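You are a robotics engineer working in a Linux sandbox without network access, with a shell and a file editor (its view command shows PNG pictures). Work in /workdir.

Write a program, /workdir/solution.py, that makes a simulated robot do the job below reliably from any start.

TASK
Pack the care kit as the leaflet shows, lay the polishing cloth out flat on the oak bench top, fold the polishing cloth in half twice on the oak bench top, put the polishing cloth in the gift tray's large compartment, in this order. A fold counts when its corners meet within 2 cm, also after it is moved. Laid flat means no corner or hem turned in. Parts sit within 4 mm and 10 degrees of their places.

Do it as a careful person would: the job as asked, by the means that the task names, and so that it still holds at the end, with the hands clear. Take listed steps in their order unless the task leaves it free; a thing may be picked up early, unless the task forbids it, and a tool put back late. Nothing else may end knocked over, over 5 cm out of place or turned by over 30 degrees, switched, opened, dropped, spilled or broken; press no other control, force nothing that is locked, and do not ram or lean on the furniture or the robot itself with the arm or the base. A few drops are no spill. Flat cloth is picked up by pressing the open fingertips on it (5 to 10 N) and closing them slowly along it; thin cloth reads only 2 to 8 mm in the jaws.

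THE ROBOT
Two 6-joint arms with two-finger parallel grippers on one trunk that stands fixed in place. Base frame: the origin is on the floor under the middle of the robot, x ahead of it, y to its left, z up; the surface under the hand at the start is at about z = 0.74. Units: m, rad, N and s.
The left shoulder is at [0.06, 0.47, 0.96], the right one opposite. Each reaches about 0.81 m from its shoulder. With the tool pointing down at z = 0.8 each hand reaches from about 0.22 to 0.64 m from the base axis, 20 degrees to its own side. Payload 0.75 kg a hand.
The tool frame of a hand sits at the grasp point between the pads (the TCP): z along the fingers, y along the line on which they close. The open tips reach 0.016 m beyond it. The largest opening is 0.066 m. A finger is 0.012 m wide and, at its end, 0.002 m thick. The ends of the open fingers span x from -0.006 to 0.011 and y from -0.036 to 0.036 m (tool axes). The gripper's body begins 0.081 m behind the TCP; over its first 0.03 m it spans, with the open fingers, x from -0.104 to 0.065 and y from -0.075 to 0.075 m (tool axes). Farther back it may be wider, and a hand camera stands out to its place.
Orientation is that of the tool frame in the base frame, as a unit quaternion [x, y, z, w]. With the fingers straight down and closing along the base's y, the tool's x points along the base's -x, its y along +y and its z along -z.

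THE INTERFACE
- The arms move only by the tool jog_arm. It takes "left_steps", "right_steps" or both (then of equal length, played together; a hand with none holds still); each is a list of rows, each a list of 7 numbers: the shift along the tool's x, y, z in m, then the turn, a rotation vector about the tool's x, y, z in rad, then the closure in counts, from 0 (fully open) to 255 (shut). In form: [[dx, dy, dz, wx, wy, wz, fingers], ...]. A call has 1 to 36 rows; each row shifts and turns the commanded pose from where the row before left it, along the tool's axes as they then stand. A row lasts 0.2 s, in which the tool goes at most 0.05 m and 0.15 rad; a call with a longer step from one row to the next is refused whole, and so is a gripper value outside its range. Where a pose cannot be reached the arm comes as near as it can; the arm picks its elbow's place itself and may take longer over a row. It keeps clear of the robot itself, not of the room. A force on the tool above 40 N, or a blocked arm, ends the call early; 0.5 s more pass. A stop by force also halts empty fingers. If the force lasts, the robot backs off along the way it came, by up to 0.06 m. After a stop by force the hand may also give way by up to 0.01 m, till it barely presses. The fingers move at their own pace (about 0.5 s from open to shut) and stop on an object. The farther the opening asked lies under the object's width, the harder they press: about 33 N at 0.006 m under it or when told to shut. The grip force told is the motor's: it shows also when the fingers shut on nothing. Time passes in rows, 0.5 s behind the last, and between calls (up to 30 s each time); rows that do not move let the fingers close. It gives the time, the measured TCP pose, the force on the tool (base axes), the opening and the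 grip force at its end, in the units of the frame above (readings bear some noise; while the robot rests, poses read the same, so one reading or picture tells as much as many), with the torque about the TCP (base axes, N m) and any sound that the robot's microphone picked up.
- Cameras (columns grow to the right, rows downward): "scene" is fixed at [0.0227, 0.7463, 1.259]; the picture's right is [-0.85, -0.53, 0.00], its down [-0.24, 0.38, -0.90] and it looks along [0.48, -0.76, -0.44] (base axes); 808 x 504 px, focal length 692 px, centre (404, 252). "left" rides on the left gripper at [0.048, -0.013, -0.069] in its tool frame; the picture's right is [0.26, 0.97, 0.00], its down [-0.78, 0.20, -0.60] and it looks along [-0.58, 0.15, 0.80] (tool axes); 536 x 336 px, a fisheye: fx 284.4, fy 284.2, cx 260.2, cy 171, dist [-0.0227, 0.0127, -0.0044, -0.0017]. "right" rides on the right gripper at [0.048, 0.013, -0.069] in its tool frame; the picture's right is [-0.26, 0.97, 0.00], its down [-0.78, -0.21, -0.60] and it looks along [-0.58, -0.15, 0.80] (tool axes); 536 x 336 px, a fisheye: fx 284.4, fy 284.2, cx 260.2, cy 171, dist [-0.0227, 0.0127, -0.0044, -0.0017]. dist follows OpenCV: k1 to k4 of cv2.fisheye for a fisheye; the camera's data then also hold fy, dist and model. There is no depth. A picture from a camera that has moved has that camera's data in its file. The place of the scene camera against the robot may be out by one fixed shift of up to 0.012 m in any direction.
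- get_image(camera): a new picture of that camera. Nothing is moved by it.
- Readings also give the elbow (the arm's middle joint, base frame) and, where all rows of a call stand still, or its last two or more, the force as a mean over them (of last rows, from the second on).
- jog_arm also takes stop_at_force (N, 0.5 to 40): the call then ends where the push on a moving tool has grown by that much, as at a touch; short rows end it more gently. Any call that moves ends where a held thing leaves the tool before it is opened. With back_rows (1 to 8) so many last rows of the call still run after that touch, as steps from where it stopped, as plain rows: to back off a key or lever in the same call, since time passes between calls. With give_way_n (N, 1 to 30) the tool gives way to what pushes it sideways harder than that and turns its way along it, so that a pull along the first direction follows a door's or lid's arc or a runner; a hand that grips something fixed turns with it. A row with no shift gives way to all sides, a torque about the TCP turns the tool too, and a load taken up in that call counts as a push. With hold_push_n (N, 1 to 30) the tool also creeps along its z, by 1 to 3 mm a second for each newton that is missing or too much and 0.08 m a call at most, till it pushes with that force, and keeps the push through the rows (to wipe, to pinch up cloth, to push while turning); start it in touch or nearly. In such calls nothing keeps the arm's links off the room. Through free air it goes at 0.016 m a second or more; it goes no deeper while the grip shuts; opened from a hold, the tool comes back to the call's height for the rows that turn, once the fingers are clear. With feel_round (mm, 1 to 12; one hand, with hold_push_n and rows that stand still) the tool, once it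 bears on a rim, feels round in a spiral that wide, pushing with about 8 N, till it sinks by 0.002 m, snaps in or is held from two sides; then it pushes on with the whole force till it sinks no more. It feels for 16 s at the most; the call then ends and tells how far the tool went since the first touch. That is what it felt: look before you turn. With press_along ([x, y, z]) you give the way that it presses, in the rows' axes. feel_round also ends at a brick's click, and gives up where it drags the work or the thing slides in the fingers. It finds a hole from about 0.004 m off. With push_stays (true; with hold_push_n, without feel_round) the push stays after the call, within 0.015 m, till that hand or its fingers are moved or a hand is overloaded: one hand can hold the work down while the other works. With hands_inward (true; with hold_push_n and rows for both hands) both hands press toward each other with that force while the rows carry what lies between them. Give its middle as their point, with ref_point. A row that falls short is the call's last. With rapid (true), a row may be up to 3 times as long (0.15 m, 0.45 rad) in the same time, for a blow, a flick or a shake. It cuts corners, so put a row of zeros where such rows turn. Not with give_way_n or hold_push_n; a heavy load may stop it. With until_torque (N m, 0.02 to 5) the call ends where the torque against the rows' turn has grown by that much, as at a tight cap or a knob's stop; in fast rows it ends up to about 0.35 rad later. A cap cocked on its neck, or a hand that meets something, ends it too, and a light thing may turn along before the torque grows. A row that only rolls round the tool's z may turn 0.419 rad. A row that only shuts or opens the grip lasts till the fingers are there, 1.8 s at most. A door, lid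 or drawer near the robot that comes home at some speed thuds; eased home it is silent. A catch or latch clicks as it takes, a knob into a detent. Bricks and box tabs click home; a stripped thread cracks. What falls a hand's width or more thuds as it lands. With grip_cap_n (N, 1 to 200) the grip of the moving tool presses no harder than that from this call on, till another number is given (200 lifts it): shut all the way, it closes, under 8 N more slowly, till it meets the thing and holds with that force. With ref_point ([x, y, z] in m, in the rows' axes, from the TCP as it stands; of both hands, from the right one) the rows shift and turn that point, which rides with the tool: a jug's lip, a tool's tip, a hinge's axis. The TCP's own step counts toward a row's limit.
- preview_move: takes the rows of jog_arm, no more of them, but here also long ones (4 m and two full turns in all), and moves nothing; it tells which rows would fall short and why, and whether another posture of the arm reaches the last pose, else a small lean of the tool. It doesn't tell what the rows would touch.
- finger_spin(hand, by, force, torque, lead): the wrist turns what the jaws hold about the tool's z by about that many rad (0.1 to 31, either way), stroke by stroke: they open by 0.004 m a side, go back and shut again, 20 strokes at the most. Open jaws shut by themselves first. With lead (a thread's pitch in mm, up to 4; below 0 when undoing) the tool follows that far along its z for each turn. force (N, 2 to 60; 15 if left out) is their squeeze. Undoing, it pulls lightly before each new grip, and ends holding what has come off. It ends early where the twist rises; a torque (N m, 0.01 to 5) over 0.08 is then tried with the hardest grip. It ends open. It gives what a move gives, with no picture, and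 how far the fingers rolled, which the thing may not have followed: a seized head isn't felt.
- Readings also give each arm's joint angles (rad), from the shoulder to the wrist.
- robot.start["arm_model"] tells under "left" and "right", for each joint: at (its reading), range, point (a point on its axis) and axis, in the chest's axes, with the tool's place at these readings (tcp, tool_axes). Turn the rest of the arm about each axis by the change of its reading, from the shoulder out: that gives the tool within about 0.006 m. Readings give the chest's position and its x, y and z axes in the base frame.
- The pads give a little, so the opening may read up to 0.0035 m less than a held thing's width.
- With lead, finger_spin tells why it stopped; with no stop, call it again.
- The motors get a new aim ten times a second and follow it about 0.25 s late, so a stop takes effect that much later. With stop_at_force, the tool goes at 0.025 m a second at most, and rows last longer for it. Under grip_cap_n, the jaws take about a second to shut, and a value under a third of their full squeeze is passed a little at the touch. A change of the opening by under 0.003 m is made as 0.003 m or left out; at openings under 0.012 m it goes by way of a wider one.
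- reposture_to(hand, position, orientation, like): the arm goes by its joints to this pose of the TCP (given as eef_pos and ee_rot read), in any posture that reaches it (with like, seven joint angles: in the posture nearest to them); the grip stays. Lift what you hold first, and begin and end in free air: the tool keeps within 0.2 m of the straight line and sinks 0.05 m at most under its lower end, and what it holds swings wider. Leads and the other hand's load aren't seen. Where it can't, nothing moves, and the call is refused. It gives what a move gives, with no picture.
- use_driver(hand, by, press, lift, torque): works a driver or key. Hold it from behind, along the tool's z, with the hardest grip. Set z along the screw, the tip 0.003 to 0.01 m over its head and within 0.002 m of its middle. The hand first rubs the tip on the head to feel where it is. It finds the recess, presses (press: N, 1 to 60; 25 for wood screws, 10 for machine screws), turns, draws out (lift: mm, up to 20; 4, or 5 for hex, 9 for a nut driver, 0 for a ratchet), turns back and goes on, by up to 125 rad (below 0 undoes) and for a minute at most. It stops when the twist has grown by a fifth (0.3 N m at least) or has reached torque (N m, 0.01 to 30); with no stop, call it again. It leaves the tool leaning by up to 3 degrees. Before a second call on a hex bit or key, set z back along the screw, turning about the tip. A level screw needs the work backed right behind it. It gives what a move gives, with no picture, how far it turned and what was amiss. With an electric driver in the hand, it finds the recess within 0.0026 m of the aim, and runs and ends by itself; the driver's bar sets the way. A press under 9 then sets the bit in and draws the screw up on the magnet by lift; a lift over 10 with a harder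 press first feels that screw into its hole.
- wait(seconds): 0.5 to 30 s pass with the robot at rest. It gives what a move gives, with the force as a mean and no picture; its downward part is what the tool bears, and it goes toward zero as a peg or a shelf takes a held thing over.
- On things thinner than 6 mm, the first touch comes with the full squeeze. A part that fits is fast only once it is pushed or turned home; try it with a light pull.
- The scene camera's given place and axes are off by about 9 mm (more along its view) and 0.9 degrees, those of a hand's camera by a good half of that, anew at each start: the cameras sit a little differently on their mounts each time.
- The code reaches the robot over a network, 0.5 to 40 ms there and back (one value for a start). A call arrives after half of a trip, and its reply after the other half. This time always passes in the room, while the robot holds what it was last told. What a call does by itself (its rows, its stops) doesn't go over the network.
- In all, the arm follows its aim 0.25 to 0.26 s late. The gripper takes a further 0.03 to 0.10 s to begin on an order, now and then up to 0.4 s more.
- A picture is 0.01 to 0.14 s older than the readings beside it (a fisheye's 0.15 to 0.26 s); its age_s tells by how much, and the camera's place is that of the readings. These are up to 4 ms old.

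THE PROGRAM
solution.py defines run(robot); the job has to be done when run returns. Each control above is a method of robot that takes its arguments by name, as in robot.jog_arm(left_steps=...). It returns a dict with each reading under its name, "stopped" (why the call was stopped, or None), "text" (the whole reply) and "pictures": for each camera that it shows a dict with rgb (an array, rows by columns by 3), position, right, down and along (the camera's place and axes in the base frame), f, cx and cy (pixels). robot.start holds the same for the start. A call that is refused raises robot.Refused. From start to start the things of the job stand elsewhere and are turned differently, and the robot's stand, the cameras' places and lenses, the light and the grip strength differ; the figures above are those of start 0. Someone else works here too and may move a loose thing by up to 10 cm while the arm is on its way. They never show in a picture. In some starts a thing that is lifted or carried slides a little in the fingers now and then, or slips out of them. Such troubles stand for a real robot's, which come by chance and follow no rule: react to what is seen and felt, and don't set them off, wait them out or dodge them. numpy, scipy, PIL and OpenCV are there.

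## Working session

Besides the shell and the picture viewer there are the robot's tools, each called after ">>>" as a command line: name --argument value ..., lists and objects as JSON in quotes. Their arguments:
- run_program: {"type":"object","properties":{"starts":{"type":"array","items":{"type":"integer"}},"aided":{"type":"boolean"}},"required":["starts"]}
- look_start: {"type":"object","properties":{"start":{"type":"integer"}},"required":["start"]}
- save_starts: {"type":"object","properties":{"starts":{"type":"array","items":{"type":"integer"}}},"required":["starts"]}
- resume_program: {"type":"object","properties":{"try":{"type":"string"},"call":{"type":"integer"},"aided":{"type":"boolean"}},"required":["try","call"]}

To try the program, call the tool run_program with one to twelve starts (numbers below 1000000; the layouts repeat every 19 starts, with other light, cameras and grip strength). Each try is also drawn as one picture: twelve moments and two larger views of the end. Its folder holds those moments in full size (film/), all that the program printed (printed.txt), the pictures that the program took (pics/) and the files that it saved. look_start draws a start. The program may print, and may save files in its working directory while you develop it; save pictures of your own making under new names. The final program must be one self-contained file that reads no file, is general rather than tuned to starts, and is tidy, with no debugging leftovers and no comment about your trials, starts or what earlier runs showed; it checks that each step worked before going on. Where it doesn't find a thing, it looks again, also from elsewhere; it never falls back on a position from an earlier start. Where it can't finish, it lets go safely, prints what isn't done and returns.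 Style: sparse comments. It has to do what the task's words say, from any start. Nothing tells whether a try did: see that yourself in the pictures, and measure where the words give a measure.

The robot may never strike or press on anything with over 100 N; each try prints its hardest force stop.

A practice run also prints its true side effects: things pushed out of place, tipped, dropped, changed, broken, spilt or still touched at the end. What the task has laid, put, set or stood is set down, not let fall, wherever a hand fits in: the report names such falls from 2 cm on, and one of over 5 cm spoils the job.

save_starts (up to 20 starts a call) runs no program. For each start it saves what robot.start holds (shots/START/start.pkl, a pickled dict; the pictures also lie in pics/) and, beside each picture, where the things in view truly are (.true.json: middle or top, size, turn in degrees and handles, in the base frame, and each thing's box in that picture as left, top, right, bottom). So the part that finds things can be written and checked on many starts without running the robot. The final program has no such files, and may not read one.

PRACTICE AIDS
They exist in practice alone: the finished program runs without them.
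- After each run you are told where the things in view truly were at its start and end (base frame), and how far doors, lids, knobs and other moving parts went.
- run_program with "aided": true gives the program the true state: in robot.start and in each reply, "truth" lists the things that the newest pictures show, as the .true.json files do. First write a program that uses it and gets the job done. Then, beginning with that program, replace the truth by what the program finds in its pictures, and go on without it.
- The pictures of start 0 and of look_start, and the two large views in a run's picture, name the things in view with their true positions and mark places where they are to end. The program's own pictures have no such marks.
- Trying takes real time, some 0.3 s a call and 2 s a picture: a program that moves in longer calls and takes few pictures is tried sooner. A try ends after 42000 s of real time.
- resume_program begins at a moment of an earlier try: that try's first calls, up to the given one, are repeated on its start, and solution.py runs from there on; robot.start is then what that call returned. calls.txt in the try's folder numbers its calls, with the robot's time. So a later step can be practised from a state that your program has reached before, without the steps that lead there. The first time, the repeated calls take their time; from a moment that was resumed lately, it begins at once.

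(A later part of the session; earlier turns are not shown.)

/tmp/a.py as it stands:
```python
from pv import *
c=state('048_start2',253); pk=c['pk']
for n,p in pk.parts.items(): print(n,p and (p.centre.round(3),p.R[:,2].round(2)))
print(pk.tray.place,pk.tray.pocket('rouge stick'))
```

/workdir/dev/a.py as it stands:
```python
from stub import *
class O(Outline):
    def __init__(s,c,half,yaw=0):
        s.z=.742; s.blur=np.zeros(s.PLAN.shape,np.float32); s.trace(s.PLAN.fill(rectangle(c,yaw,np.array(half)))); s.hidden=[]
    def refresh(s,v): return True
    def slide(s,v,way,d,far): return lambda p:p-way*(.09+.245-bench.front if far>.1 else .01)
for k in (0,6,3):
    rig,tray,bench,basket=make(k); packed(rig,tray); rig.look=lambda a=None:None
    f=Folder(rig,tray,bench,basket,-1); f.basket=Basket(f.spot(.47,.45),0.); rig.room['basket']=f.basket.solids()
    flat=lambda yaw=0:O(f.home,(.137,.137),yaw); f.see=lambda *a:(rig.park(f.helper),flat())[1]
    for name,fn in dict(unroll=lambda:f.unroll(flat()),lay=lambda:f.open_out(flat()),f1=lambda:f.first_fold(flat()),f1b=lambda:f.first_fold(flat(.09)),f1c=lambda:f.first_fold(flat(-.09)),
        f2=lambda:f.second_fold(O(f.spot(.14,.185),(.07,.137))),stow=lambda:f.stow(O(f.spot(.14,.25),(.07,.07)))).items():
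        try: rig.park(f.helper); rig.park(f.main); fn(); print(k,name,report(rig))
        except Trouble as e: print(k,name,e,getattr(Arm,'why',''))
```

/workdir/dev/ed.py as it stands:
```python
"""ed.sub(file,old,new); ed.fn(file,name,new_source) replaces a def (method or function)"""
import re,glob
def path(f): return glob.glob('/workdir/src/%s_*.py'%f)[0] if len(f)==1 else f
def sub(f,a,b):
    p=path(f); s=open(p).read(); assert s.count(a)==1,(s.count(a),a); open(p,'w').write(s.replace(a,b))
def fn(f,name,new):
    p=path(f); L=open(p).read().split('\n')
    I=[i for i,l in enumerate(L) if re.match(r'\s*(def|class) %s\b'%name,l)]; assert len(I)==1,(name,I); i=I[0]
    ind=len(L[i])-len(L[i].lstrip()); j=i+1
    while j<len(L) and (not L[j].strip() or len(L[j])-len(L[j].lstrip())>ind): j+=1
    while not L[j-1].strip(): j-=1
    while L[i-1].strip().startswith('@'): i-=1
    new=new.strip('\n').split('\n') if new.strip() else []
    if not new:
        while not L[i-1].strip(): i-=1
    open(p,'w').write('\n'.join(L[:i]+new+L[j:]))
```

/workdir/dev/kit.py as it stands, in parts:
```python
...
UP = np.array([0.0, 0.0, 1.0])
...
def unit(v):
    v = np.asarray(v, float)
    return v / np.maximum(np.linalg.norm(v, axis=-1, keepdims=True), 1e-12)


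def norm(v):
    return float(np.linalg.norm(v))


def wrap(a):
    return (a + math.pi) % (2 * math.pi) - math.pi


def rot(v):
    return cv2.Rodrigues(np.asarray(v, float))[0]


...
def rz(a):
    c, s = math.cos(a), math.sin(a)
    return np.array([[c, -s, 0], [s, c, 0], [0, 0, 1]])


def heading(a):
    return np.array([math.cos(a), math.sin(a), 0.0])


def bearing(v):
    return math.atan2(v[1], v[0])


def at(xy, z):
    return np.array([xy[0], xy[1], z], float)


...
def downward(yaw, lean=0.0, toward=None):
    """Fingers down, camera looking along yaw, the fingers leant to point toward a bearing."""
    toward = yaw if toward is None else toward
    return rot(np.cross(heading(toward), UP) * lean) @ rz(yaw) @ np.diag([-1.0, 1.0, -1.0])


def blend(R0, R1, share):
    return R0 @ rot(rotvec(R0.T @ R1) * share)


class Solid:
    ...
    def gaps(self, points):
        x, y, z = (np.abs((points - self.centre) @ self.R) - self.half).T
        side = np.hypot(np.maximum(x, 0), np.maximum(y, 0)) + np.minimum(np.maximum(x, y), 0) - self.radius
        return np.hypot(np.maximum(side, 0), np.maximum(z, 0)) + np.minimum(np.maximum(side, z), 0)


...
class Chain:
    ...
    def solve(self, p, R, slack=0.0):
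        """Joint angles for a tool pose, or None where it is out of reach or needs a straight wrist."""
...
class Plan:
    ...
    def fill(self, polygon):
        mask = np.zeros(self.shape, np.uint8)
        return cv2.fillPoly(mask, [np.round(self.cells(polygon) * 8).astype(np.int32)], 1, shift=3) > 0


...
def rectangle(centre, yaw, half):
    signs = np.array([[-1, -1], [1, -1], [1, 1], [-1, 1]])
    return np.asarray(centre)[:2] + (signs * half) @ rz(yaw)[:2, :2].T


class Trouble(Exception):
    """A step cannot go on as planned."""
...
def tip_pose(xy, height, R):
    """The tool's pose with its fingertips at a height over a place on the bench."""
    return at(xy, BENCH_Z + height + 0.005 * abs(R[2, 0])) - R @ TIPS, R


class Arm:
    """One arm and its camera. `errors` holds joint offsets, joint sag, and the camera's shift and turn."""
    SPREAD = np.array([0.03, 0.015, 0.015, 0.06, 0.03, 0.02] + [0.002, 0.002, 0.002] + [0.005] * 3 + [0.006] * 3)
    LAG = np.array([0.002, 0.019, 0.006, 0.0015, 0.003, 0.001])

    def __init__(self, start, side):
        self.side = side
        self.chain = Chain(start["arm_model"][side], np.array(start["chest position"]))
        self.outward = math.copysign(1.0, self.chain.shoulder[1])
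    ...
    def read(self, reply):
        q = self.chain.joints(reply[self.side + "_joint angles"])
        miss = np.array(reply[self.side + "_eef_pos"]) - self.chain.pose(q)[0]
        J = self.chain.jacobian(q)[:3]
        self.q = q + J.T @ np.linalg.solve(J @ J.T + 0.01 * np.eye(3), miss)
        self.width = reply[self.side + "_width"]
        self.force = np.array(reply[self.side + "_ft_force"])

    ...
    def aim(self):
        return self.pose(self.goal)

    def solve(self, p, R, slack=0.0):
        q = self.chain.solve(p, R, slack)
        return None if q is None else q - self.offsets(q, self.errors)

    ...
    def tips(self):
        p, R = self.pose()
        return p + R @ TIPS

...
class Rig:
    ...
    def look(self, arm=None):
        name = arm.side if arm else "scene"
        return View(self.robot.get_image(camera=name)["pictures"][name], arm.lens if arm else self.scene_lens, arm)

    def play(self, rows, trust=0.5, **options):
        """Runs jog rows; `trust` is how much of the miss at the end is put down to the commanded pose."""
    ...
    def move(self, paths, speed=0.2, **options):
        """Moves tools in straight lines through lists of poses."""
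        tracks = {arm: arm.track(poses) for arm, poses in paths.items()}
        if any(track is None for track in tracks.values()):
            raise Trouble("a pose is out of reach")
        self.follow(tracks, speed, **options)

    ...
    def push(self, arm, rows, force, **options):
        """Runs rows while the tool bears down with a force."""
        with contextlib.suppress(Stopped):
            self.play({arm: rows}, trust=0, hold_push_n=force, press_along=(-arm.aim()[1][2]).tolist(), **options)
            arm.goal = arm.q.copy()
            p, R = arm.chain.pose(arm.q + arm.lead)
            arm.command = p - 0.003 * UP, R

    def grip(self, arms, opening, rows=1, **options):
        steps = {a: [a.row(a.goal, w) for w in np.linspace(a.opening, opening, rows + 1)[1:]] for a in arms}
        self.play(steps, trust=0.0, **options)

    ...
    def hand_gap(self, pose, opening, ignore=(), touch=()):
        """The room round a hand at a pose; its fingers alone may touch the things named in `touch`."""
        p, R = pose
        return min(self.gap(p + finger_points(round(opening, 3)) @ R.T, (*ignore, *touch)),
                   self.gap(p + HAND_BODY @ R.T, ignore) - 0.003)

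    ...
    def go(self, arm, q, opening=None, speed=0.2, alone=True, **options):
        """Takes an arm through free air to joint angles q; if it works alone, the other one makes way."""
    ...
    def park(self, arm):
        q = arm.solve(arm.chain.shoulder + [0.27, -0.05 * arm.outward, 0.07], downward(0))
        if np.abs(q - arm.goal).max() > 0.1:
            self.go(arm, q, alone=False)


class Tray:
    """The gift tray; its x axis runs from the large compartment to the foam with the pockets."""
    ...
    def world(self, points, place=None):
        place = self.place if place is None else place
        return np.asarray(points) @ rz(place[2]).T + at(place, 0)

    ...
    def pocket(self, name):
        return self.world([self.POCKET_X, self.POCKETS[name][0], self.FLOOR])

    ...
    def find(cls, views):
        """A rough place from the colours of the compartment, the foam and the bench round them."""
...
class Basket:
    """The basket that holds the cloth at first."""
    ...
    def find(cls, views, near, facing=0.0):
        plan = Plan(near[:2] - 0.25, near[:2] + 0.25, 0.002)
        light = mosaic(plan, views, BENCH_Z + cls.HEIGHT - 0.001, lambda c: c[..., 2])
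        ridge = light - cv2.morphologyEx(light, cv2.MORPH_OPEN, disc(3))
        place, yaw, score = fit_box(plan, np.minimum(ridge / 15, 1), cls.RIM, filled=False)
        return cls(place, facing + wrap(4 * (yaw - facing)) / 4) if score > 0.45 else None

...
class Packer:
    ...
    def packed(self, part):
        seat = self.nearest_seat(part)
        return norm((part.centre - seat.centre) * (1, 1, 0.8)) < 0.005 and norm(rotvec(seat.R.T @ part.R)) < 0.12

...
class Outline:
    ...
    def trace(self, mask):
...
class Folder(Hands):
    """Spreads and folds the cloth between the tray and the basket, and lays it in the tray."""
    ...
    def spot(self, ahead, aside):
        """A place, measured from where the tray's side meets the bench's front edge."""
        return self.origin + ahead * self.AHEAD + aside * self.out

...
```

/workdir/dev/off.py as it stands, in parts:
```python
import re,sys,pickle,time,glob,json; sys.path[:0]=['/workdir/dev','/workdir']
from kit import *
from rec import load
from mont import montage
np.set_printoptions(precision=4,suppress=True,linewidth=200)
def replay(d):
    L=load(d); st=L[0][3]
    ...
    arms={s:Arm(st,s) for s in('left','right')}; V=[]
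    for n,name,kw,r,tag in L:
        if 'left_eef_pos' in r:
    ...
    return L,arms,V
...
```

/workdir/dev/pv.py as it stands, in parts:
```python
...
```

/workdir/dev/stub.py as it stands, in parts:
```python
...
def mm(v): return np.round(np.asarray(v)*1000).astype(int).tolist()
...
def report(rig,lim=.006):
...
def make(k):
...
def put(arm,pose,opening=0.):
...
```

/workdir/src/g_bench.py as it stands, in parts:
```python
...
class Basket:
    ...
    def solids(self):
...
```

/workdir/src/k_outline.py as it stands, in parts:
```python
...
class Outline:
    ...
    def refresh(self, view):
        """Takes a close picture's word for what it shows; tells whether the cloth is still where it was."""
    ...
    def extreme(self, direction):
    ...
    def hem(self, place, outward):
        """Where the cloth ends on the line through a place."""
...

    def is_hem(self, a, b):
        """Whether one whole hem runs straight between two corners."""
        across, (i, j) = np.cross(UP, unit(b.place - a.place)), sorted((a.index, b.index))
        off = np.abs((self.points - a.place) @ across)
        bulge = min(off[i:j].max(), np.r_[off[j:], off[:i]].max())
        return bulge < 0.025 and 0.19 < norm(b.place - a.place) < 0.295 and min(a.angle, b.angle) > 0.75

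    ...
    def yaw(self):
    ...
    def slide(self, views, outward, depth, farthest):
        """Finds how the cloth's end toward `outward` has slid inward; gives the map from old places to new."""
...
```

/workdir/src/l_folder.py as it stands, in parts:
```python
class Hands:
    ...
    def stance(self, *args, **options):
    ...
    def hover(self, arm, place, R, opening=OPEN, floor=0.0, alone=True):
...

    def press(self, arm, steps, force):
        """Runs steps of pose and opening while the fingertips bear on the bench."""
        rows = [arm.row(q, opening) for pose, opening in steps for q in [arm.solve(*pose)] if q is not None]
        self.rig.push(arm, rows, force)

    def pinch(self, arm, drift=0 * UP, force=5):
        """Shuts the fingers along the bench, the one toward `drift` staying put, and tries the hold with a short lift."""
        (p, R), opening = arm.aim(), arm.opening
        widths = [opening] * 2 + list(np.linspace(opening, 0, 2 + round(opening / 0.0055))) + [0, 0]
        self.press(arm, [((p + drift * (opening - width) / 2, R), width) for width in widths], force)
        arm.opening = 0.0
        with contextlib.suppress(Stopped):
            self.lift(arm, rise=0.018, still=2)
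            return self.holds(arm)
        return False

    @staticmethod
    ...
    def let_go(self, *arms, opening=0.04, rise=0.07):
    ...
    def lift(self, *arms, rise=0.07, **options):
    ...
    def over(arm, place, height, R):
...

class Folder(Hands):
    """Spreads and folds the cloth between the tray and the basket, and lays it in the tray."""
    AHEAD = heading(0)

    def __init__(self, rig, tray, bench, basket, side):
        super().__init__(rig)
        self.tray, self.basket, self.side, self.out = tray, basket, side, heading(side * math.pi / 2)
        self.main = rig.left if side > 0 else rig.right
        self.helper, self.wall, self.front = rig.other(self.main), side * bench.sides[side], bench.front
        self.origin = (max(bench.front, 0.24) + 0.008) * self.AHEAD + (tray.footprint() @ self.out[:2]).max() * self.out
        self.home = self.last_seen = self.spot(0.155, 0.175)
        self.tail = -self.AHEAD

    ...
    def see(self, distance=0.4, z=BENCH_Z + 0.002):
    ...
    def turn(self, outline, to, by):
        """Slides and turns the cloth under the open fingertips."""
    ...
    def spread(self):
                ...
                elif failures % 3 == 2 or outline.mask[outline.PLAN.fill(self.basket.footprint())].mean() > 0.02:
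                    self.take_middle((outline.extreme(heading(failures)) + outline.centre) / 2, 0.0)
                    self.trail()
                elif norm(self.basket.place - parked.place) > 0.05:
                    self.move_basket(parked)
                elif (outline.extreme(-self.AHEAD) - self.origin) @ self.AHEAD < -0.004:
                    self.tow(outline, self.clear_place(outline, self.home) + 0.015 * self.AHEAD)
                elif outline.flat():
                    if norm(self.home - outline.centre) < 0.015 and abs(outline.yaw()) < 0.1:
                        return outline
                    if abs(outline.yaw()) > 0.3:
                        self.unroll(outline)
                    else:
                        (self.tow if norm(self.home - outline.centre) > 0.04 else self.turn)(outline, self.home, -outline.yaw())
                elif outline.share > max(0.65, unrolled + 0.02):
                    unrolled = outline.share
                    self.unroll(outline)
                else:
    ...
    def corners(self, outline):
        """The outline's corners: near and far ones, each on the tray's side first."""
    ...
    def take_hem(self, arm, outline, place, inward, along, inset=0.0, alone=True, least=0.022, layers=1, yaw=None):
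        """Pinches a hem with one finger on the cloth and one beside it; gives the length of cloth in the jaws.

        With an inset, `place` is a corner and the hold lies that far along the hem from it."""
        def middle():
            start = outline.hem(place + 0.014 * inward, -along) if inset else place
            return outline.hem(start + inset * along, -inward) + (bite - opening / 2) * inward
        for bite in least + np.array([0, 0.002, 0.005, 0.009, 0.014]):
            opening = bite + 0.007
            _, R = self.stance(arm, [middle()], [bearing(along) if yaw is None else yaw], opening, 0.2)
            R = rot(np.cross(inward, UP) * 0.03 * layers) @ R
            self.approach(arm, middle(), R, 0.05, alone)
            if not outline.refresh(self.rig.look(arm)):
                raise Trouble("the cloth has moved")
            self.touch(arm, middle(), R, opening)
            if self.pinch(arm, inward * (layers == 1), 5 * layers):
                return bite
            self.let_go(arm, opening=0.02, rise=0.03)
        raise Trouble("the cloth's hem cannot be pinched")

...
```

View /workdir/tmp/m.png

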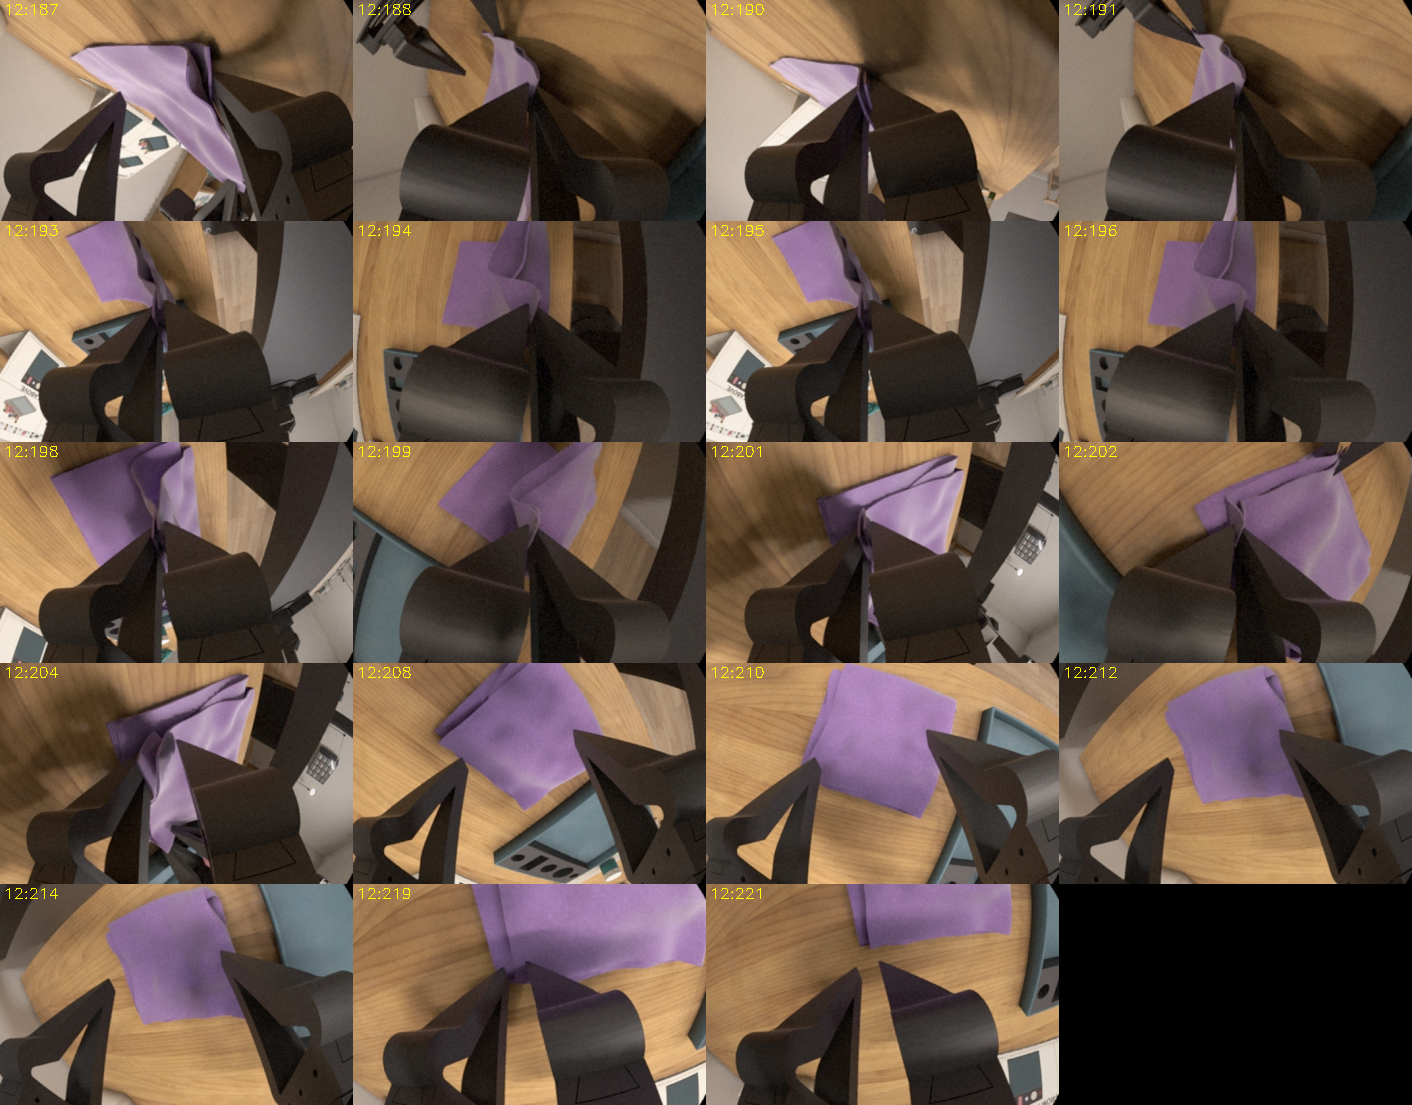

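```bash
cd /workdir/dev
grep -h "no room" -B6 ../runs/085_start*/log.txt | cut -c1-170 | tail -20; cat ../src/g_bench.py | head -60; cat > k4.py <<'E'
exec(open('a.py').read().split('for k in')[0])
for k in range(19):
    rig,tray,bench,basket=make(k); f=Folder(rig,tray,bench,basket,-1)
    g=[min(x for x in np.arange(.5,1.1,.005) if x>1 or min(s.gaps(np.array([[x,y,.745]])).min() for s in bench.solids['leaflet'])<.002) for y in (-.06,-.1,-.15,-.2)]
    print(k,mm(f.origin),mm(bench.front),mm(g),mm(tray.world([0,0,0])),mm(basket.place),round(basket.yaw,2))
E
python3 k4.py
```

```text
 206  399    lay@190   w29.6/11.7 [[613,-80,1],[595,-343,1],[337,-356,1],[339,-91,10]] 0.99
 206  399   open_out@164   w29.6/11.7 [[613,-80,1],[595,-343,1],[337,-356,1],[339,-91,10]] 0.99
 212  407   see@206  share 0.93 c[471, -222] short 19  w29.6/65.9 [[613,-80,1],[595,-343,1],[337,-356,1],[339,-91,10]] 0.99
 217  418   tow@212   w29.6/12.1 [[569,-66,1],[548,-334,1],[281,-331,1],[295,-60,10]] 0.99
 223  425   see@217  share 0.95 c[420, -200] short 11  w29.6/65.9 [[569,-66,1],[548,-334,1],[281,-331,1],[295,-60,10]] 0.99
 223  425  spread@0  share 0.95 c[420, -200] short 11  w29.6/65.9 [[569,-66,1],[548,-334,1],[281,-331,1],[295,-60,10]] 0.99
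 223  425  EXC Trouble('the hand has no room at the cloth') [('run', 15), ('take_line', 8), ('stance', 1700)]


def mosaic(plan, views, z, measure):
    """The mean of a measure of colour over all views of the plane at height z."""
    total, count = np.zeros((2, *plan.shape), np.float32)
    for view in views:
        colours, seen = plan.lay(view, z)
        total += seen * measure(colours)
        count += seen
    return total / np.maximum(count, 1)


def fit_box(plan, image, half, filled=True):
    """The place and yaw at which a rectangle, or its rim alone, best matches an image, and how well."""
    size = math.ceil((norm(half) + 0.02) / plan.cell)
    grid = plan.cell * np.dstack(np.meshgrid(*[np.arange(-size, size + 1)] * 2))

    def fit(yaw):
        gap = (np.abs(grid @ rz(yaw)[:2, :2]) - half).max(-1) / plan.cell
        body, rim = np.clip(0.5 - gap, 0, 1), np.clip(1 - np.abs(gap) / (3 if filled else 1.5), 0, 1)
        kernel = (body / body.sum() / 2 + rim * (2 * body - 1) / rim.sum()) if filled else rim / rim.sum()
        score = cv2.filter2D(image.astype(np.float32), -1, kernel.astype(np.float32), borderType=cv2.BORDER_CONSTANT)
        k = np.unravel_index(np.argmax(score), score.shape)
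        return float(score[k]), yaw, tuple(plan.xy[k])
    rough = max(fit(yaw) for yaw in np.arange(-math.pi / 2, math.pi / 2, 0.06))[1]
    score, yaw, place = max(fit(rough + turn) for turn in np.arange(-0.05, 0.051, 0.01))
    return at(place, 0), yaw, score


class Bench:
    """The bench's edges and what stands on it besides the kit."""
    PLAN = Plan((0.1, -0.95), (1.15, 0.95), 0.004)
    LEAFLET, BOARD = np.array([0.0965, 0.21, 0.1325]), np.array([0.15, 0.0375, 0.004])

    def __init__(self, views, tray):
        plan = self.PLAN
        wood = mosaic(plan, views, BENCH_Z, is_wood)
        lit = mosaic(plan, views, BENCH_Z, lambda c: is_wood(c) & (c[..., 0] > 125))
        x, y = plan.xy[0, :, 0], plan.xy[:, 0, 1]
        self.front = self.ends(x, lit.mean(0), tray.footprint(0.015)[:, 0])[0]
        self.back = self.ends(x, np.percentile(wood, 85, axis=0), tray.footprint()[:, 0])[1]
        right, left = self.ends(y, wood[:, x > self.front].mean(1), tray.footprint(0.2)[:, 1])
        self.sides = {-1: right, 1: left}
        self.solids = {"walls": [Solid((0.7, y + side * 0.1, 1), np.eye(3), (1, 0.1, 1)) for side, y in self.sides.items()]}
        covered = (wood < 0.2) & plan.fill([(self.front, right), (self.back, right), (self.back, left), (self.front, left)])
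        covered &= ~plan.fill(tray.footprint(0.004))
        place, yaw, score = fit_box(plan, covered * (1 - 0.3 * x), self.LEAFLET[:2] - (0.02, 0))
        if score > 0.4:
            place += 0.02 * heading(yaw)
            lean = math.atan2(self.LEAFLET[0], self.LEAFLET[2])
            self.solids["leaflet"] = [
                Solid(at(place, BENCH_Z + self.LEAFLET[2]), rz(yaw) @ ry(lean), (0.003, 0.213, norm(self.LEAFLET[::2]))),
                Solid(at(place + 0.06 * heading(yaw), BENCH_Z), rz(yaw), (0.05, 0.213, self.LEAFLET[2]))]
            covered &= ~plan.fill(rectangle(place + 0.2 * heading(yaw), yaw, self.LEAFLET[:2] + (0.205, 0.06)))
        bulky = morph(morph(covered, cv2.MORPH_CLOSE, 2), cv2.MORPH_OPEN, 16)
        raised = mosaic(plan, views, BENCH_Z + 2 * self.BOARD[2], is_wood) < 0.3
        place, yaw, score = fit_box(plan, raised & morph(covered & ~bulky, cv2.MORPH_DILATE, 3), self.BOARD[:2] - 0.004)
        if score > 0.5:
            self.solids["board"] = [Solid(at(place, BENCH_Z + self.BOARD[2]), rz(yaw), self.BOARD)]
        count, labels = cv2.connectedComponents(bulky.astype(np.uint8))
0 [260, -24, 0] 252 [1000, 1000, 1000, 1000] [435, 87, 0] [577, -422, 0] -0.19
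1 [256, -25, 0] 248 [1000, 1000, 1000, 1000] [428, 86, 0] [577, -382, 0] -0.49
2 [252, -27, 0] 244 [695, 1000, 1000, 1000] [431, 84, 0] [479, -341, 0] 0.11
3 [248, -30, 0] 240 [680, 680, 680, 1000] [427, 80, 0] [470, -459, 0] -0.28
4 [248, -23, 0] 240 [835, 1000, 1000, 1000] [427, 88, 0] [520, -379, 0] -0.27
5 [252, -31, 0] 244 [685, 680, 1000, 1000] [430, 80, 0] [574, -444, 0] -0.66
6 [248, -25, 0] 188 [680, 1000, 1000, 1000] [378, 85, 0] [524, -374, 0] 0.04
7 [256, -26, 0] 248 [680, 680, 1000, 1000] [433, 84, 0] [691, -312, 0] -0.21
8 [256, -27, 0] 248 [720, 730, 735, 1000] [434, 83, 0] [634, -457, 0] 0.21
9 [248, -23, 0] 240 [650, 640, 740, 1000] [424, 88, 0] [498, -320, 0] 0.06
10 [256, -30, 0] 248 [660, 660, 655, 1000] [436, 81, 0] [587, -410, 0] 0.41
11 [252, -25, 0] 244 [730, 1000, 1000, 1000] [430, 85, 0] [658, -487, 0] -0.39
12 [260, -23, 0] 252 [675, 785, 1000, 1000] [434, 88, 0] [518, -397, 0] -0.25
13 [256, -27, 0] 248 [630, 730, 1000, 1000] [432, 84, 0] [704, -417, 0] 0.06
14 [248, -24, 0] 192 [1000, 1000, 1000, 1000] [375, 88, 0] [665, -446, 0] 0.13
15 [256, -25, 0] 248 [780, 1000, 1000, 1000] [434, 86, 0] [493, -393, 0] -0.31
16 [256, -25, 0] 248 [675, 675, 670, 670] [434, 85, 0] [531, -410, 0] 0.4
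17 [260, -29, 0] 252 [730, 740, 750, 1000] [438, 82, 0] [512, -340, 0] -0.22
18 [256, -23, 0] 248 [1000, 1000, 1000, 1000] [430, 88, 0] [632, -429, 0] 0.1
```

```bash
cd /workdir/dev; grep -l "no room" ../runs/08[45]_start*/log.txt; cat > k4.py <<'E'
exec(open('a.py').read().split('for k in')[0])
for k in (0,3,6,9,13,14):
    rig,tray,bench,basket=make(k); packed(rig,tray); f=Folder(rig,tray,bench,basket,-1); L=rig.left; print(k,mm([tray.pocket(n) for n in Tray.POCKETS]))
    for ah in (.14,.155,.17):
        row=[]
        for asd in (.04,.055,.07,.085):
            P=f.spot(ah,asd)
            for lean in np.arange(0,1.2,.05):
                R=downward(-math.pi/2,lean); Q=[L.solve(*tip_pose(P,h,R),.008) for h in (0,.03,.065)]
                if all(q is not None for q in Q): break
            row.append((round(lean,2),round(rig.hand_gap(tip_pose(P,0,R),.04,touch=('bench',))*1000)))
        print('  ',ah,[(float(a),b) for a,b in row])
E
python3 k4.py
```

```text
../runs/084_start6/log.txt
../runs/084_start8/log.txt
../runs/085_start13/log.txt
0 [[524, 178, 745], [524, 132, 745], [524, 81, 745], [524, 37, 745], [525, -2, 745]]
   0.14 [(0.3, 19), (0.35, 30), (0.45, 32), (0.55, 19)]
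   0.155 [(0.35, 17), (0.45, 25), (0.5, 29), (0.6, 16)]
   0.17 [(0.4, 14), (0.5, 12), (0.6, 15), (0.75, 8)]
3 [[516, 171, 745], [516, 125, 745], [516, 74, 745], [516, 30, 745], [516, -9, 745]]
   0.14 [(0.25, 20), (0.35, 29), (0.45, 32), (0.55, 19)]
   0.155 [(0.35, 17), (0.4, 27), (0.5, 29), (0.6, 16)]
   0.17 [(0.4, 15), (0.5, 14), (0.6, 17), (0.7, 11)]
6 [[467, 176, 745], [467, 130, 745], [467, 79, 745], [468, 36, 745], [468, -4, 745]]
   0.14 [(0.25, 19), (0.35, 19), (0.4, 26), (0.5, 23)]
   0.155 [(0.3, 14), (0.4, 14), (0.45, 21), (0.55, 18)]
   0.17 [(0.35, 7), (0.45, 6), (0.55, 9), (0.65, 8)]
9 [[513, 179, 745], [513, 133, 745], [513, 82, 745], [514, 38, 745], [514, -1, 745]]
   0.14 [(0.25, 21), (0.3, 32), (0.4, 34), (0.5, 23)]
   0.155 [(0.3, 19), (0.35, 30), (0.45, 32), (0.55, 19)]
   0.17 [(0.35, 17), (0.45, 17), (0.55, 20), (0.65, 13)]
13 [[521, 175, 745], [521, 129, 745], [521, 78, 745], [521, 34, 745], [521, -5, 745]]
   0.14 [(0.3, 19), (0.35, 29), (0.45, 32), (0.55, 19)]
   0.155 [(0.35, 17), (0.45, 25), (0.5, 29), (0.6, 16)]
   0.17 [(0.4, 15), (0.5, 13), (0.6, 16), (0.75, 8)]
14 [[462, 179, 745], [463, 133, 745], [464, 82, 745], [464, 39, 745], [465, -1, 745]]
   0.14 [(0.25, 20), (0.3, 25), (0.4, 27), (0.5, 22)]
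   0.155 [(0.3, 14), (0.4, 15), (0.45, 23), (0.55, 17)]
   0.17 [(0.35, 9), (0.45, 5), (0.55, 9), (0.65, 8)]
```

```bash
cd /workdir; cp -r src tmp/src_099; python3 - <<'E'
s=open('src/l_folder.py').read()
def cut(name):
    global s
    a=s.index('    def %s('%name); b=s.find('\n    def ',a+5)
    t=s[a:b+1] if b>0 else s[a:]
    s=s[:a]+(s[b+1:] if b>0 else ''); return t
for n in 'corners turn_over smooth first_fold second_fold shake_out take_spine stow'.split(): cut(n)
s=s.replace('''class Folder(Hands):
    """Spreads and folds the cloth between the tray and the basket, and lays it in the tray."""''','''class Spreader(Hands):
    """Takes the cloth from its basket and lays it out flat beside the tray."""''')
s=s.replace("self.spot(0.155, 0.175)","self.spot(0.148, 0.172)")
s=s.replace('''                    if norm(self.home - outline.centre) < 0.015 and abs(outline.yaw()) < 0.1:
''','''                    if norm(self.home - outline.centre - 0.12 * self.side * outline.yaw() * self.AHEAD) < 0.014 and abs(outline.yaw()) < 0.1:
''')
open('src/l_folder.py','w').write(s.rstrip()+'\n')
k=open('src/k_outline.py').read()
k=k.replace('''    def is_hem(self''','''    def corner(self, a, b):
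        """Where the edges that face two directions meet."""
        tip = self.extreme(a + b)
        return self.hem(tip - 0.025 * b, a) @ a * a + self.hem(tip - 0.025 * a, b) @ b * b

    def is_hem(self''')
open('src/k_outline.py','w').write(k)
E
cat > src/m_folds.py <<'E'


class Folder(Spreader):
    """Folds the flat cloth twice and lays it in the tray."""

    def axes(self, outline):
        ahead = heading(outline.yaw())
        return ahead, np.cross(UP, ahead) * self.side

    def shift(self, outline, to, slack=0.012):
        """Slides the folded cloth to a place and squares it there."""
        for _ in range(4):
            if norm(to - outline.centre) < slack and abs(outline.yaw()) < 0.08:
                return outline
            self.turn(outline, to, -outline.yaw())
            outline = self.see(0.25)
        raise Trouble("the cloth does not slide to its place")

    def take_midline(self, outline):
        """Pinches both ends of the line that halves the cloth, a hand at each."""
        rig, helper, main, (ahead, out) = self.rig, self.helper, self.main, self.axes(outline)

        def place(arm):
            way = out if arm is main else -out
            return outline.hem((outline.corner(ahead, way) + outline.corner(-ahead, way)) / 2, way) - 0.02 * way

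        def apart(R):
            pairs = itertools.product(*[[arm.solve(*tip_pose(place(arm), height, facing.get(arm, R))) for height in (0, 0.065)]
                                        for arm in (helper, main)])
            return all(q is not None and rig.apart(helper, p, q) > 0.018 for p, q in pairs)
        facing = {helper: self.stance(helper, [place(helper)], [bearing(out)], 0.04)[1]}
        facing[main] = next(filter(apart, (downward(bearing(out), -lean) for lean in np.arange(0, 0.9, 0.05))), None)
        if facing[main] is None:
            raise Trouble("the hands have no room side by side")
        rig.park(main)
        for arm, R in facing.items():
            self.hover(arm, place(arm), R, 0.05, alone=False)
        for arm in facing:
            self.recheck(arm, outline)
        rig.move({arm: [tip_pose(place(arm), h, R) for h in (0.05, 0.016)] for arm, R in facing.items()}, 0.08, opening=0.04, trust=1)
        rig.move({arm: [tip_pose(place(arm), 0.003, R)] for arm, R in facing.items()}, 0.04, trust=0)
        self.press(main, [(main.aim(), 0.04)] * 4, 5)
        for arm in facing:
            self.gather(arm)
        self.lift(helper, main, rise=0.02, still=2)
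        if not (self.holds(helper) and self.holds(main)):
            self.let_go(helper, main, opening=0.025)
            raise Trouble("the cloth cannot be pinched")

    def first_fold(self, outline):
        """Lets the cloth hang doubled from its middle line, and draws it onto the bench with the fold toward the tray."""
        self.take_midline(outline)
        holds = {arm: (at(arm.tips(), 0), arm.aim()[1]) for arm in self.rig.arms}
        middle, end = at(self.helper.tips() + self.main.tips(), 0) / 2, self.spot(0.155, 0.045)
        start = end + 0.18 * self.out

        def pose(arm, place, height, share, lean=0.0):
            (tips, R), turn = holds[arm], rz(-share * (self.side * math.pi / 2 + outline.yaw()))
            R = rot(np.cross(self.out, UP) * lean) @ turn @ blend(R, downward(bearing(-R[:, 0])), share)
            return self.over(arm, place + turn @ (tips - middle), height, R)
        up = [(middle, 0.15, 0)] + [(middle + t * (start - middle), 0.16, t) for t in (0.25, 0.5, 0.75, 1)]
        down = [(start + t * (end - start), height, 1, lean) for t, height, lean in
                ((0, 0.135, 0), (0.17, 0.112, 0), (0.42, 0.072, 0.06), (0.67, 0.04, 0.18), (0.88, 0.022, 0.3), (1, 0.014, 0.3))]
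        for marks, still in (([(middle, 0.09, 0)], 2), (up, 5), (down, 0)):
            self.rig.move({arm: [pose(arm, *mark) for mark in marks] for arm in holds}, 0.1, still=still)
        self.let_go(*holds, opening=0.025)
        self.last_seen, self.tail = end + 0.07 * self.out, self.out

    def take_fold(self, arm, outline, place, inward):
        """Slips one finger under a folded edge and shuts the jaws; gives how far in they hold."""
        R = downward(wrap(2 * bearing(inward) + math.pi) / 2, 0.6, bearing(inward))
        for bite in (0.008, 0.013, 0.018):
            self.hover(arm, outline.hem(place, -inward), R, 0.04)
            self.recheck(arm, outline)
            edge = outline.hem(place, -inward)
            self.rig.move({arm: [finger_pose(edge - 0.014 * inward, h, R, 0.04) for h in (0.04, 0.014)]}, 0.08, trust=1)
            self.rig.move({arm: [finger_pose(edge - 0.014 * inward, 0.001, R, 0.04)]}, 0.04, trust=0)
            steps = [(-0.014, 0.04), *np.linspace((-0.014, 0.04), (bite, 0.04), 5),
                     *np.linspace((bite, 0.04), (bite + 0.004, 0), 8)] + [(bite + 0.004, 0)] * 2
            self.press(arm, [(finger_pose(edge + depth * inward, 0.001, R, width), width) for depth, width in steps], 3)
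            if self.holds(arm):
                return bite + 0.002
            self.let_go(arm, opening=0.02)
        raise Trouble("the cloth cannot be taken by its fold")

    def take_end(self, outline):
        """One hand raises the strip's near end at the fold; a finger of the other runs under it to the free corners."""
        rig, helper, main, (ahead, out) = self.rig, self.helper, self.main, self.axes(outline)
        rig.park(main)
        depth = self.take_fold(helper, outline, outline.corner(-ahead, -out) + 0.014 * ahead, out)
        hold, R = at(helper.tips(), 0), downward(bearing(ahead), 0.9, bearing(out))
        rig.move({helper: [self.over(helper, hold + 0.005 * out, 0.044, R)]}, 0.08, still=1, trust=1)
        rig.move({helper: [self.over(helper, hold + 0.009 * out, 0.055, R)]}, 0.08, still=1)
        entry, corner = outline.hem(hold + 0.042 * out, -ahead), outline.corner(-ahead, out) - 0.025 * out
        R, clamp = rot(np.cross(UP, out) * 0.45) @ downward(bearing(-out), 0.75, bearing(ahead)), corner + 0.014 * ahead
        rig.go(main, main.solve(*finger_pose(corner + 0.02 * (out - ahead), 0.05, R, 0.05)), 0.05, alone=False)
        rig.move({main: [finger_pose(entry - 0.02 * ahead, h, R, 0.05) for h in (0.025, 0.014)]}, 0.08, trust=1)
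        rig.move({main: [finger_pose(p, 0.007, R, 0.05) for p in (entry - 0.02 * ahead, entry + 0.014 * ahead, clamp)]}, 0.04, still=1)
        rig.play({main: self.rows(main, [(finger_pose(clamp, 0.007, R, w), w) for w in np.r_[np.linspace(0.05, 0, 10), 0, 0]])})
        if not (self.holds(helper) and self.holds(main)):
            self.let_go(helper, main, opening=0.025, rise=0.04)
            raise Trouble("the strip's end cannot be taken")
        return depth

    def second_fold(self, outline):
        """Turns the strip's near end over onto its far one, which the lift draws into the reach of both hands."""
        outline = self.shift(outline, self.spot(0.205, 0.135))
        rig, helper, main, before, (ahead, out) = self.rig, self.helper, self.main, copy.copy(outline), self.axes(outline)
        goals = {helper: before.corner(ahead, -out) + self.take_end(outline) * out, main: before.corner(ahead, out) - 0.015 * out}

        def facing(arm, share):
            def curve(*values):
                return np.interp(share, (0.1, 0.3, 0.5, 1), values)
            if arm is main:
                R = downward(bearing(-out), curve(0.7, 0.3, 0, -0.7), bearing(ahead))
                return rot(np.cross(UP, out) * curve(0.2, 0.15, 0.3, 0.3)) @ R
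            R = downward(bearing(ahead), curve(0.9, 0.8, 0.6, 0.6), bearing(out))
            return rz(-0.35 * self.side * share) @ R @ rz(self.side * min(2.0, 2.5 * share))

        def raised(arm, far, height, share):
            top = goals[arm] + (self.spot(0.052, 0) - goals[arm]) @ self.AHEAD * ahead
            return self.over(arm, arm.tips() + far * (top - arm.tips()), height, facing(arm, share))

        def swung(arm, turn):
            radius = 0.117 - 0.012 * math.sin(turn)
            place = moved(goals[arm] + (radius * math.cos(turn) - 0.14) * ahead)
            return self.over(arm, place, 0.013 + radius * math.sin(turn), facing(arm, 1 - turn / math.pi))
        rig.move({arm: [raised(arm, *mark) for mark in ((0.2, 0.053, 0.1), (0.7, 0.12, 0.3), (1, 0.175, 0.5))] for arm in goals}, 0.1, still=2)
        for turns in ((1.5, 1.0), (0.65, 0.3, 0.0)):
            moved = before.slide([rig.look(arm) for arm in goals], ahead, 0.07, 0.23)
            rig.move({arm: [swung(arm, turn) for turn in turns] for arm in goals}, 0.1, still=1)
        rig.grip(goals, 0.016, 2)
        rig.move({arm: [(p + far * (1 if arm is main else 0.4) * ahead + rise * UP, R)
                        for far, rise in ((0.012, 0.002), (0.025, 0.012), (0.025, 0.06))]
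                  for arm in goals for p, R in [arm.aim()]}, 0.05)
        self.last_seen, self.tail = moved(before.centre + 0.07 * ahead), unit(ahead + out)

    def stow(self, outline):
        """Turns the packet's last fold toward the tray, and draws it by that fold into the large compartment."""
        self.turn(outline, self.spot(0.14, 0.23), self.side * math.pi / 2 - outline.yaw())
        outline = self.see(0.2)
        arm, (ahead, out) = self.main, self.axes(outline)
        self.take_fold(arm, outline, outline.centre - 0.07 * out, out)
        middle, inward = at(self.tray.world([-0.034, 0, 0]), 0), -rz(self.tray.yaw) @ self.out
        start, first, last = at(arm.tips(), 0), arm.aim()[1], downward(self.tray.yaw)
        middle = middle + (start - outline.centre) @ ahead * heading(self.tray.yaw)
        marks = ((start + 0.02 * inward, 0.04, 0.2), (middle - 0.14 * inward, 0.065, 0.6), (middle - 0.06 * inward, 0.065, 1),
                 (middle + 0.02 * inward, 0.05, 1), (middle + 0.05 * inward, 0.016, 1))
        self.rig.move({arm: [self.over(arm, place, height, blend(first, last, t)) for place, height, t in marks]}, 0.1, trust=1)
        self.let_go(arm, opening=0.03, rise=0.09)
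        self.last_seen = middle
E
cd dev; python3 - <<'E'
from ed import *
sub('l','''    def press(self, arm, steps, force):
        """Runs steps of pose and opening while the fingertips bear on the bench."""
        rows = [arm.row(q, opening) for pose, opening in steps for q in [arm.solve(*pose)] if q is not None]
        self.rig.push(arm, rows, force)

    def pinch(self, arm, drift=0 * UP, force=5):
        """Shuts the fingers along the bench, the one toward `drift` staying put, and tries the hold with a short lift."""
''','''    def recheck(self, arm, outline):
        if not outline.refresh(self.rig.look(arm)):
            raise Trouble("the cloth has moved")

    @staticmethod
    def rows(arm, steps):
        rows = [arm.row(q, opening) for pose, opening in steps for q in [arm.solve(*pose)] if q is not None]
        if not rows:
            raise Trouble("a pose is out of reach")
        return rows

    def press(self, arm, steps, force):
        """Runs steps of pose and opening while the fingertips bear on the bench."""
        self.rig.push(arm, self.rows(arm, steps), force)

    def gather(self, arm, drift=0 * UP, force=5):
        """Shuts the fingers along the bench, the one toward `drift` staying put."""
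''')
sub('l','''        arm.opening = 0.0
        with contextlib''','''        arm.opening = 0.0

    def pinch(self, arm, drift=0 * UP, force=5):
        """Gathers cloth between the fingers and tries the hold with a short lift."""
        self.gather(arm, drift, force)
        with contextlib''')
sub('l','''            if not outline.refresh(self.rig.look(arm)):
                raise Trouble("the cloth has moved")
            self.touch''','''            self.recheck(arm, outline)
            self.touch''')
sub('c','''class Arm:''','''def finger_pose(xy, height, R, opening):
    """The pose of a leaning tool with the lower of its fingertips at a height over a place."""
    return tip_pose(xy, height, R)[0] + R[:, 1] * np.sign(R[2, 1]) * opening / 2, R


class Arm:''')
E
cat smoke.py; cat ../build.py; cat sum.sh
```

```text
"""smoke.py run : plays solution.py against the recorded replies of a run (by kind of call, in order)"""
import sys,os,shutil; sys.path[:0]=['/workdir/dev']
from rec import load
L=load('/workdir/runs/'+sys.argv[1]); d='/workdir/tmp/smoke_'+sys.argv[1].split('_')[1]; shutil.rmtree(d,ignore_errors=True); os.makedirs(d); os.chdir(d)
N=int(sys.argv[2]) if len(sys.argv)>2 else 10**6
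class R:
    start=L[0][3]; i=0
    class Refused(Exception): pass
    def __getattr__(s,name):
        def call(**kw):
            for j in range(s.i+1,min(N,len(L))):
                if L[j][1]==name and L[j][2].get('camera')==kw.get('camera'): s.i=j; return L[j][3]
            raise SystemError('end of record')
        return call
g={}; exec(compile(open('/workdir/solution.py').read(),'solution.py','exec'),g); g['Arm'].astray=lambda s:False; g['run'](R())
if os.path.exists('log.txt'): os.system("grep -v see@ log.txt | tail -4 | cut -c1-170")
import glob
src=''.join(open(f).read() for f in sorted(glob.glob('/workdir/src/[a-z]_*.py')))
open('/workdir/dev/kit.py','w').write(src)
for d in /workdir/runs/$1; do echo -n "${d##*start}: "; grep -E " (draw_out|trail|lay|turn|tow|spread|recover|smooth)@| (F1|F2|IN|TROUBLE|EXC|near|CHECK) " $d/log.txt | sed 's/, /,/g' | awk '/RAISED/{sub(/@.*/,"",$3); printf "!%s ",$3; next} /spread@/{printf "FLAT%s(%s,t%s) ",substr($NF,2),$1,$2; next} /@/{sub(/@.*/,"",$3); printf "%s%s ",($3=="turn"?"u":$3=="tow"?"w":$3),substr($NF,3); next} {$2=""; printf "{%s} ",substr($0,1,75)}'; echo; done
```

```bash
cd /workdir/dev; python3 ../build.py; cat > a.py <<'E'
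from stub import *
class O(Outline):
    def __init__(s,c,half,yaw=0):
        s.z=.742; s.blur=np.zeros(s.PLAN.shape,np.float32); s.trace(s.PLAN.fill(rectangle(c,yaw,np.array(half)))); s.hidden=[]
    def refresh(s,v): return True
    def slide(s,v,way,d,far): return lambda p:p-way*SL
SL=.17
for k in (0,6,3,14,13):
    rig,tray,bench,basket=make(k); packed(rig,tray); rig.look=lambda a=None:None
    f=Folder(rig,tray,bench,basket,-1); f.basket=Basket(f.spot(.47,.45),0.); rig.room['basket']=f.basket.solids()
    flat=lambda yaw=0,a=0,b=0:O(f.home+np.array([a+.12*yaw,b,0]),(.137,.137),yaw); strip=lambda yaw=0,a=0,b=0:O(f.spot(.205+a,.135+b),(.137,.069),yaw)
    f.see=lambda *a:(rig.park(f.helper),O(f.spot(.14,.23),(.07,.07)))[1]
    T={}
    for v in ((0,0,0),(.09,0,0),(-.09,0,0),(0,.011,0),(0,-.011,0),(0,0,.011),(0,0,-.011)):
        T['f1%s'%(v,)]=lambda v=v:f.first_fold(flat(*v)); T['f2%s'%(v,)]=lambda v=v:f.second_fold(strip(v[0]*.8,*v[1:]))
    T['stow']=lambda:f.stow(O(f.spot(.12,.13),(.07,.07)))
    for name,fn in T.items():
        try:
            rig.park(f.helper); rig.park(f.main); fn(); r=report(rig,.005)
            if r.get('apart',-9)>-7: del r['apart']
            if r: print(k,name,r)
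        except Trouble as e:
            import traceback; print(k,name,e,getattr(Arm,'why',''),[(x.name,x.lineno) for x in traceback.extract_tb(e.__traceback__)][2:]); Arm.why=''
            for a in rig.arms: put(a,(a.chain.shoulder+[.27,-.05*a.outward,.07],downward(0)))
E
timeout 570 python3 a.py
```

```text
0 f2(0.09, 0, 0) a pose is out of reach ('left', 2, [398, -94, 767], 'from', array([-0.99,  0.85,  1.35, -0.76,  0.17, -2.78]), 'to', array([-0.9902,  0.9868,  1.0903, -0.2469,  0.4926,  2.9593])) [('second_fold', 2222), ('move', 588)]
0 f2(-0.09, 0, 0) {'trunk': 2, 'tray': 2}
0 f2(0, 0.011, 0) the cloth does not slide to its place  [('second_fold', 2198), ('shift', 2108)]
0 f2(0, -0.011, 0) {'trunk': -2}
0 f2(0, 0, -0.011) the cloth does not slide to its place  [('second_fold', 2198), ('shift', 2108)]
0 stow {'tray': 3}
6 f2(0, 0, 0) {'trunk': -4}
6 f2(0.09, 0, 0) a pose is out of reach ('left', 1, [378, -96, 801], 'from', array([-1.05,  0.75,  1.43, -0.62,  0.15, -2.87]), 'to', array([-1.0244,  0.8928,  1.1564, -0.2078,  0.4828,  2.9623])) [('second_fold', 2222), ('move', 588)]
6 f1(-0.09, 0, 0) {'trunk': -3}
6 f2(-0.09, 0, 0) {'trunk': -8, 'tray': 2}
6 f2(0, 0.011, 0) the cloth does not slide to its place  [('second_fold', 2198), ('shift', 2108)]
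6 f2(0, -0.011, 0) {'trunk': -14}
6 f2(0, 0, 0.011) {'trunk': -4}
6 f2(0, 0, -0.011) {'trunk': -4, 'tray': 1}
3 f1(0, 0, 0) {'walls': -6}
3 f2(0, 0, 0) {'trunk': -4}
3 f2(0.09, 0, 0) a pose is out of reach ('left', 1, [378, -100, 801], 'from', array([-1.09,  0.77,  1.41, -0.57,  0.16, -2.77]), 'to', array([-1.0626,  0.9199,  1.1138, -0.0735,  0.5242,  2.9732])) [('second_fold', 2222), ('move', 588)]
3 f1(-0.09, 0, 0) {'trunk': -3}
3 f2(-0.09, 0, 0) {'trunk': -8, 'tray': 2}
3 f2(0, 0.011, 0) the cloth does not slide to its place  [('second_fold', 2198), ('shift', 2108)]
3 f2(0, -0.011, 0) {'trunk': -13, 'tray': 4}
3 f2(0, 0, 0.011) {'trunk': -4, 'tray': 4}
3 f2(0, 0, -0.011) {'trunk': -4, 'tray': 1}
3 stow {'tray': 4}
14 f2(0, 0, 0) {'trunk': -4}
14 f2(0.09, 0, 0) a pose is out of reach ('left', 1, [378, -94, 801], 'from', array([-1.08,  0.76,  1.43, -0.58,  0.12, -2.83]), 'to', array([-1.0524,  0.8971,  1.1555, -0.152 ,  0.4542,  2.987 ])) [('second_fold', 2222), ('move', 588)]
14 f1(-0.09, 0, 0) {'trunk': -3}
14 f2(-0.09, 0, 0) {'trunk': -8, 'tray': 2}
14 f2(0, 0.011, 0) the cloth does not slide to its place  [('second_fold', 2198), ('shift', 2108)]
14 f2(0, -0.011, 0) {'trunk': -13}
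14 f2(0, 0, 0.011) {'trunk': -4}
14 f2(0, 0, -0.011) {'trunk': -4, 'tray': 2}
13 f2(0, 0, 0) {'trunk': 4}
13 f2(0.09, 0, 0) a pose is out of reach ('left', 2, [394, -96, 767], 'from', array([-1.05,  0.87,  1.34, -0.6 ,  0.17, -2.75]), 'to', array([-1.0412,  1.0009,  1.0751, -0.0975,  0.489 ,  3.    ])) [('second_fold', 2222), ('move', 588)]
13 f1(-0.09, 0, 0) {'trunk': 5}
13 f2(-0.09, 0, 0) {'trunk': -1, 'tray': 1}
13 f2(0, 0.011, 0) the cloth does not slide to its place  [('second_fold', 2198), ('shift', 2108)]
13 f2(0, -0.011, 0) {'trunk': -6}
13 f2(0, 0, 0.011) {'trunk': 4}
13 f2(0, 0, -0.011) {'trunk': 4, 'tray': 1}
13 stow {'tray': 3}
```

```bash
cd /workdir/dev; python3 - <<'E'
from ed import *
sub('m','self.shift(outline, self.spot(0.205, 0.135))','self.shift(outline, self.spot(0.475 - self.origin[0], 0.146))')
sub('m','''            R = downward(bearing(ahead), curve(0.9, 0.8, 0.6, 0.6), bearing(out))
            return rz(-0.35 * self.side * share) @ R @ rz(self.side * min(2.0, 2.5 * share))''','''            R = downward(0, curve(0.9, 0.75, 0.55, 0.55), bearing(self.out))
            return rz(-0.3 * self.side * share) @ R @ rz(self.side * min(1.9, 2.5 * share))''')
sub('m',"(self.spot(0.052, 0) - goals[arm]) @ self.AHEAD * ahead","(0.312 - goals[arm][0]) * ahead")
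sub('m',"downward(bearing(-out), 0.75, bearing(ahead))","downward(bearing(-out), 0.72, bearing(ahead))")
sub('m',"corner + 0.02 * (out - ahead), 0.05","corner + 0.02 * out, 0.05")
s=open('../src/m_folds.py').read().replace("entry - 0.02 * ahead","entry - 0.015 * ahead"); open('../src/m_folds.py','w').write(s)
s=open('a.py').read().replace("f.spot(.205+a,.135+b)","f.spot(.475-f.origin[0]+a,.146+b)").replace("    T={}\n","    T={}; f.shift=lambda o,*a:o\n").replace("(0,6,3,14,13)","(0,6,3,10)").replace("; Arm.why=''","; Arm.why=''; report(rig)"); open('a.py','w').write(s)
E
python3 ../build.py; timeout 570 python3 a.py
```

```text
0 stow {'tray': 3}
6 f2(0, 0, 0) {'parts': 3}
6 f2(-0.09, 0, 0) {'parts': 2}
6 f2(0, 0.011, 0) {'parts': -2}
6 f2(0, 0, 0.011) {'parts': 5}
3 f1(0, 0, 0) {'walls': -6}
3 stow {'tray': 4}
10 stow {'tray': 3}
```

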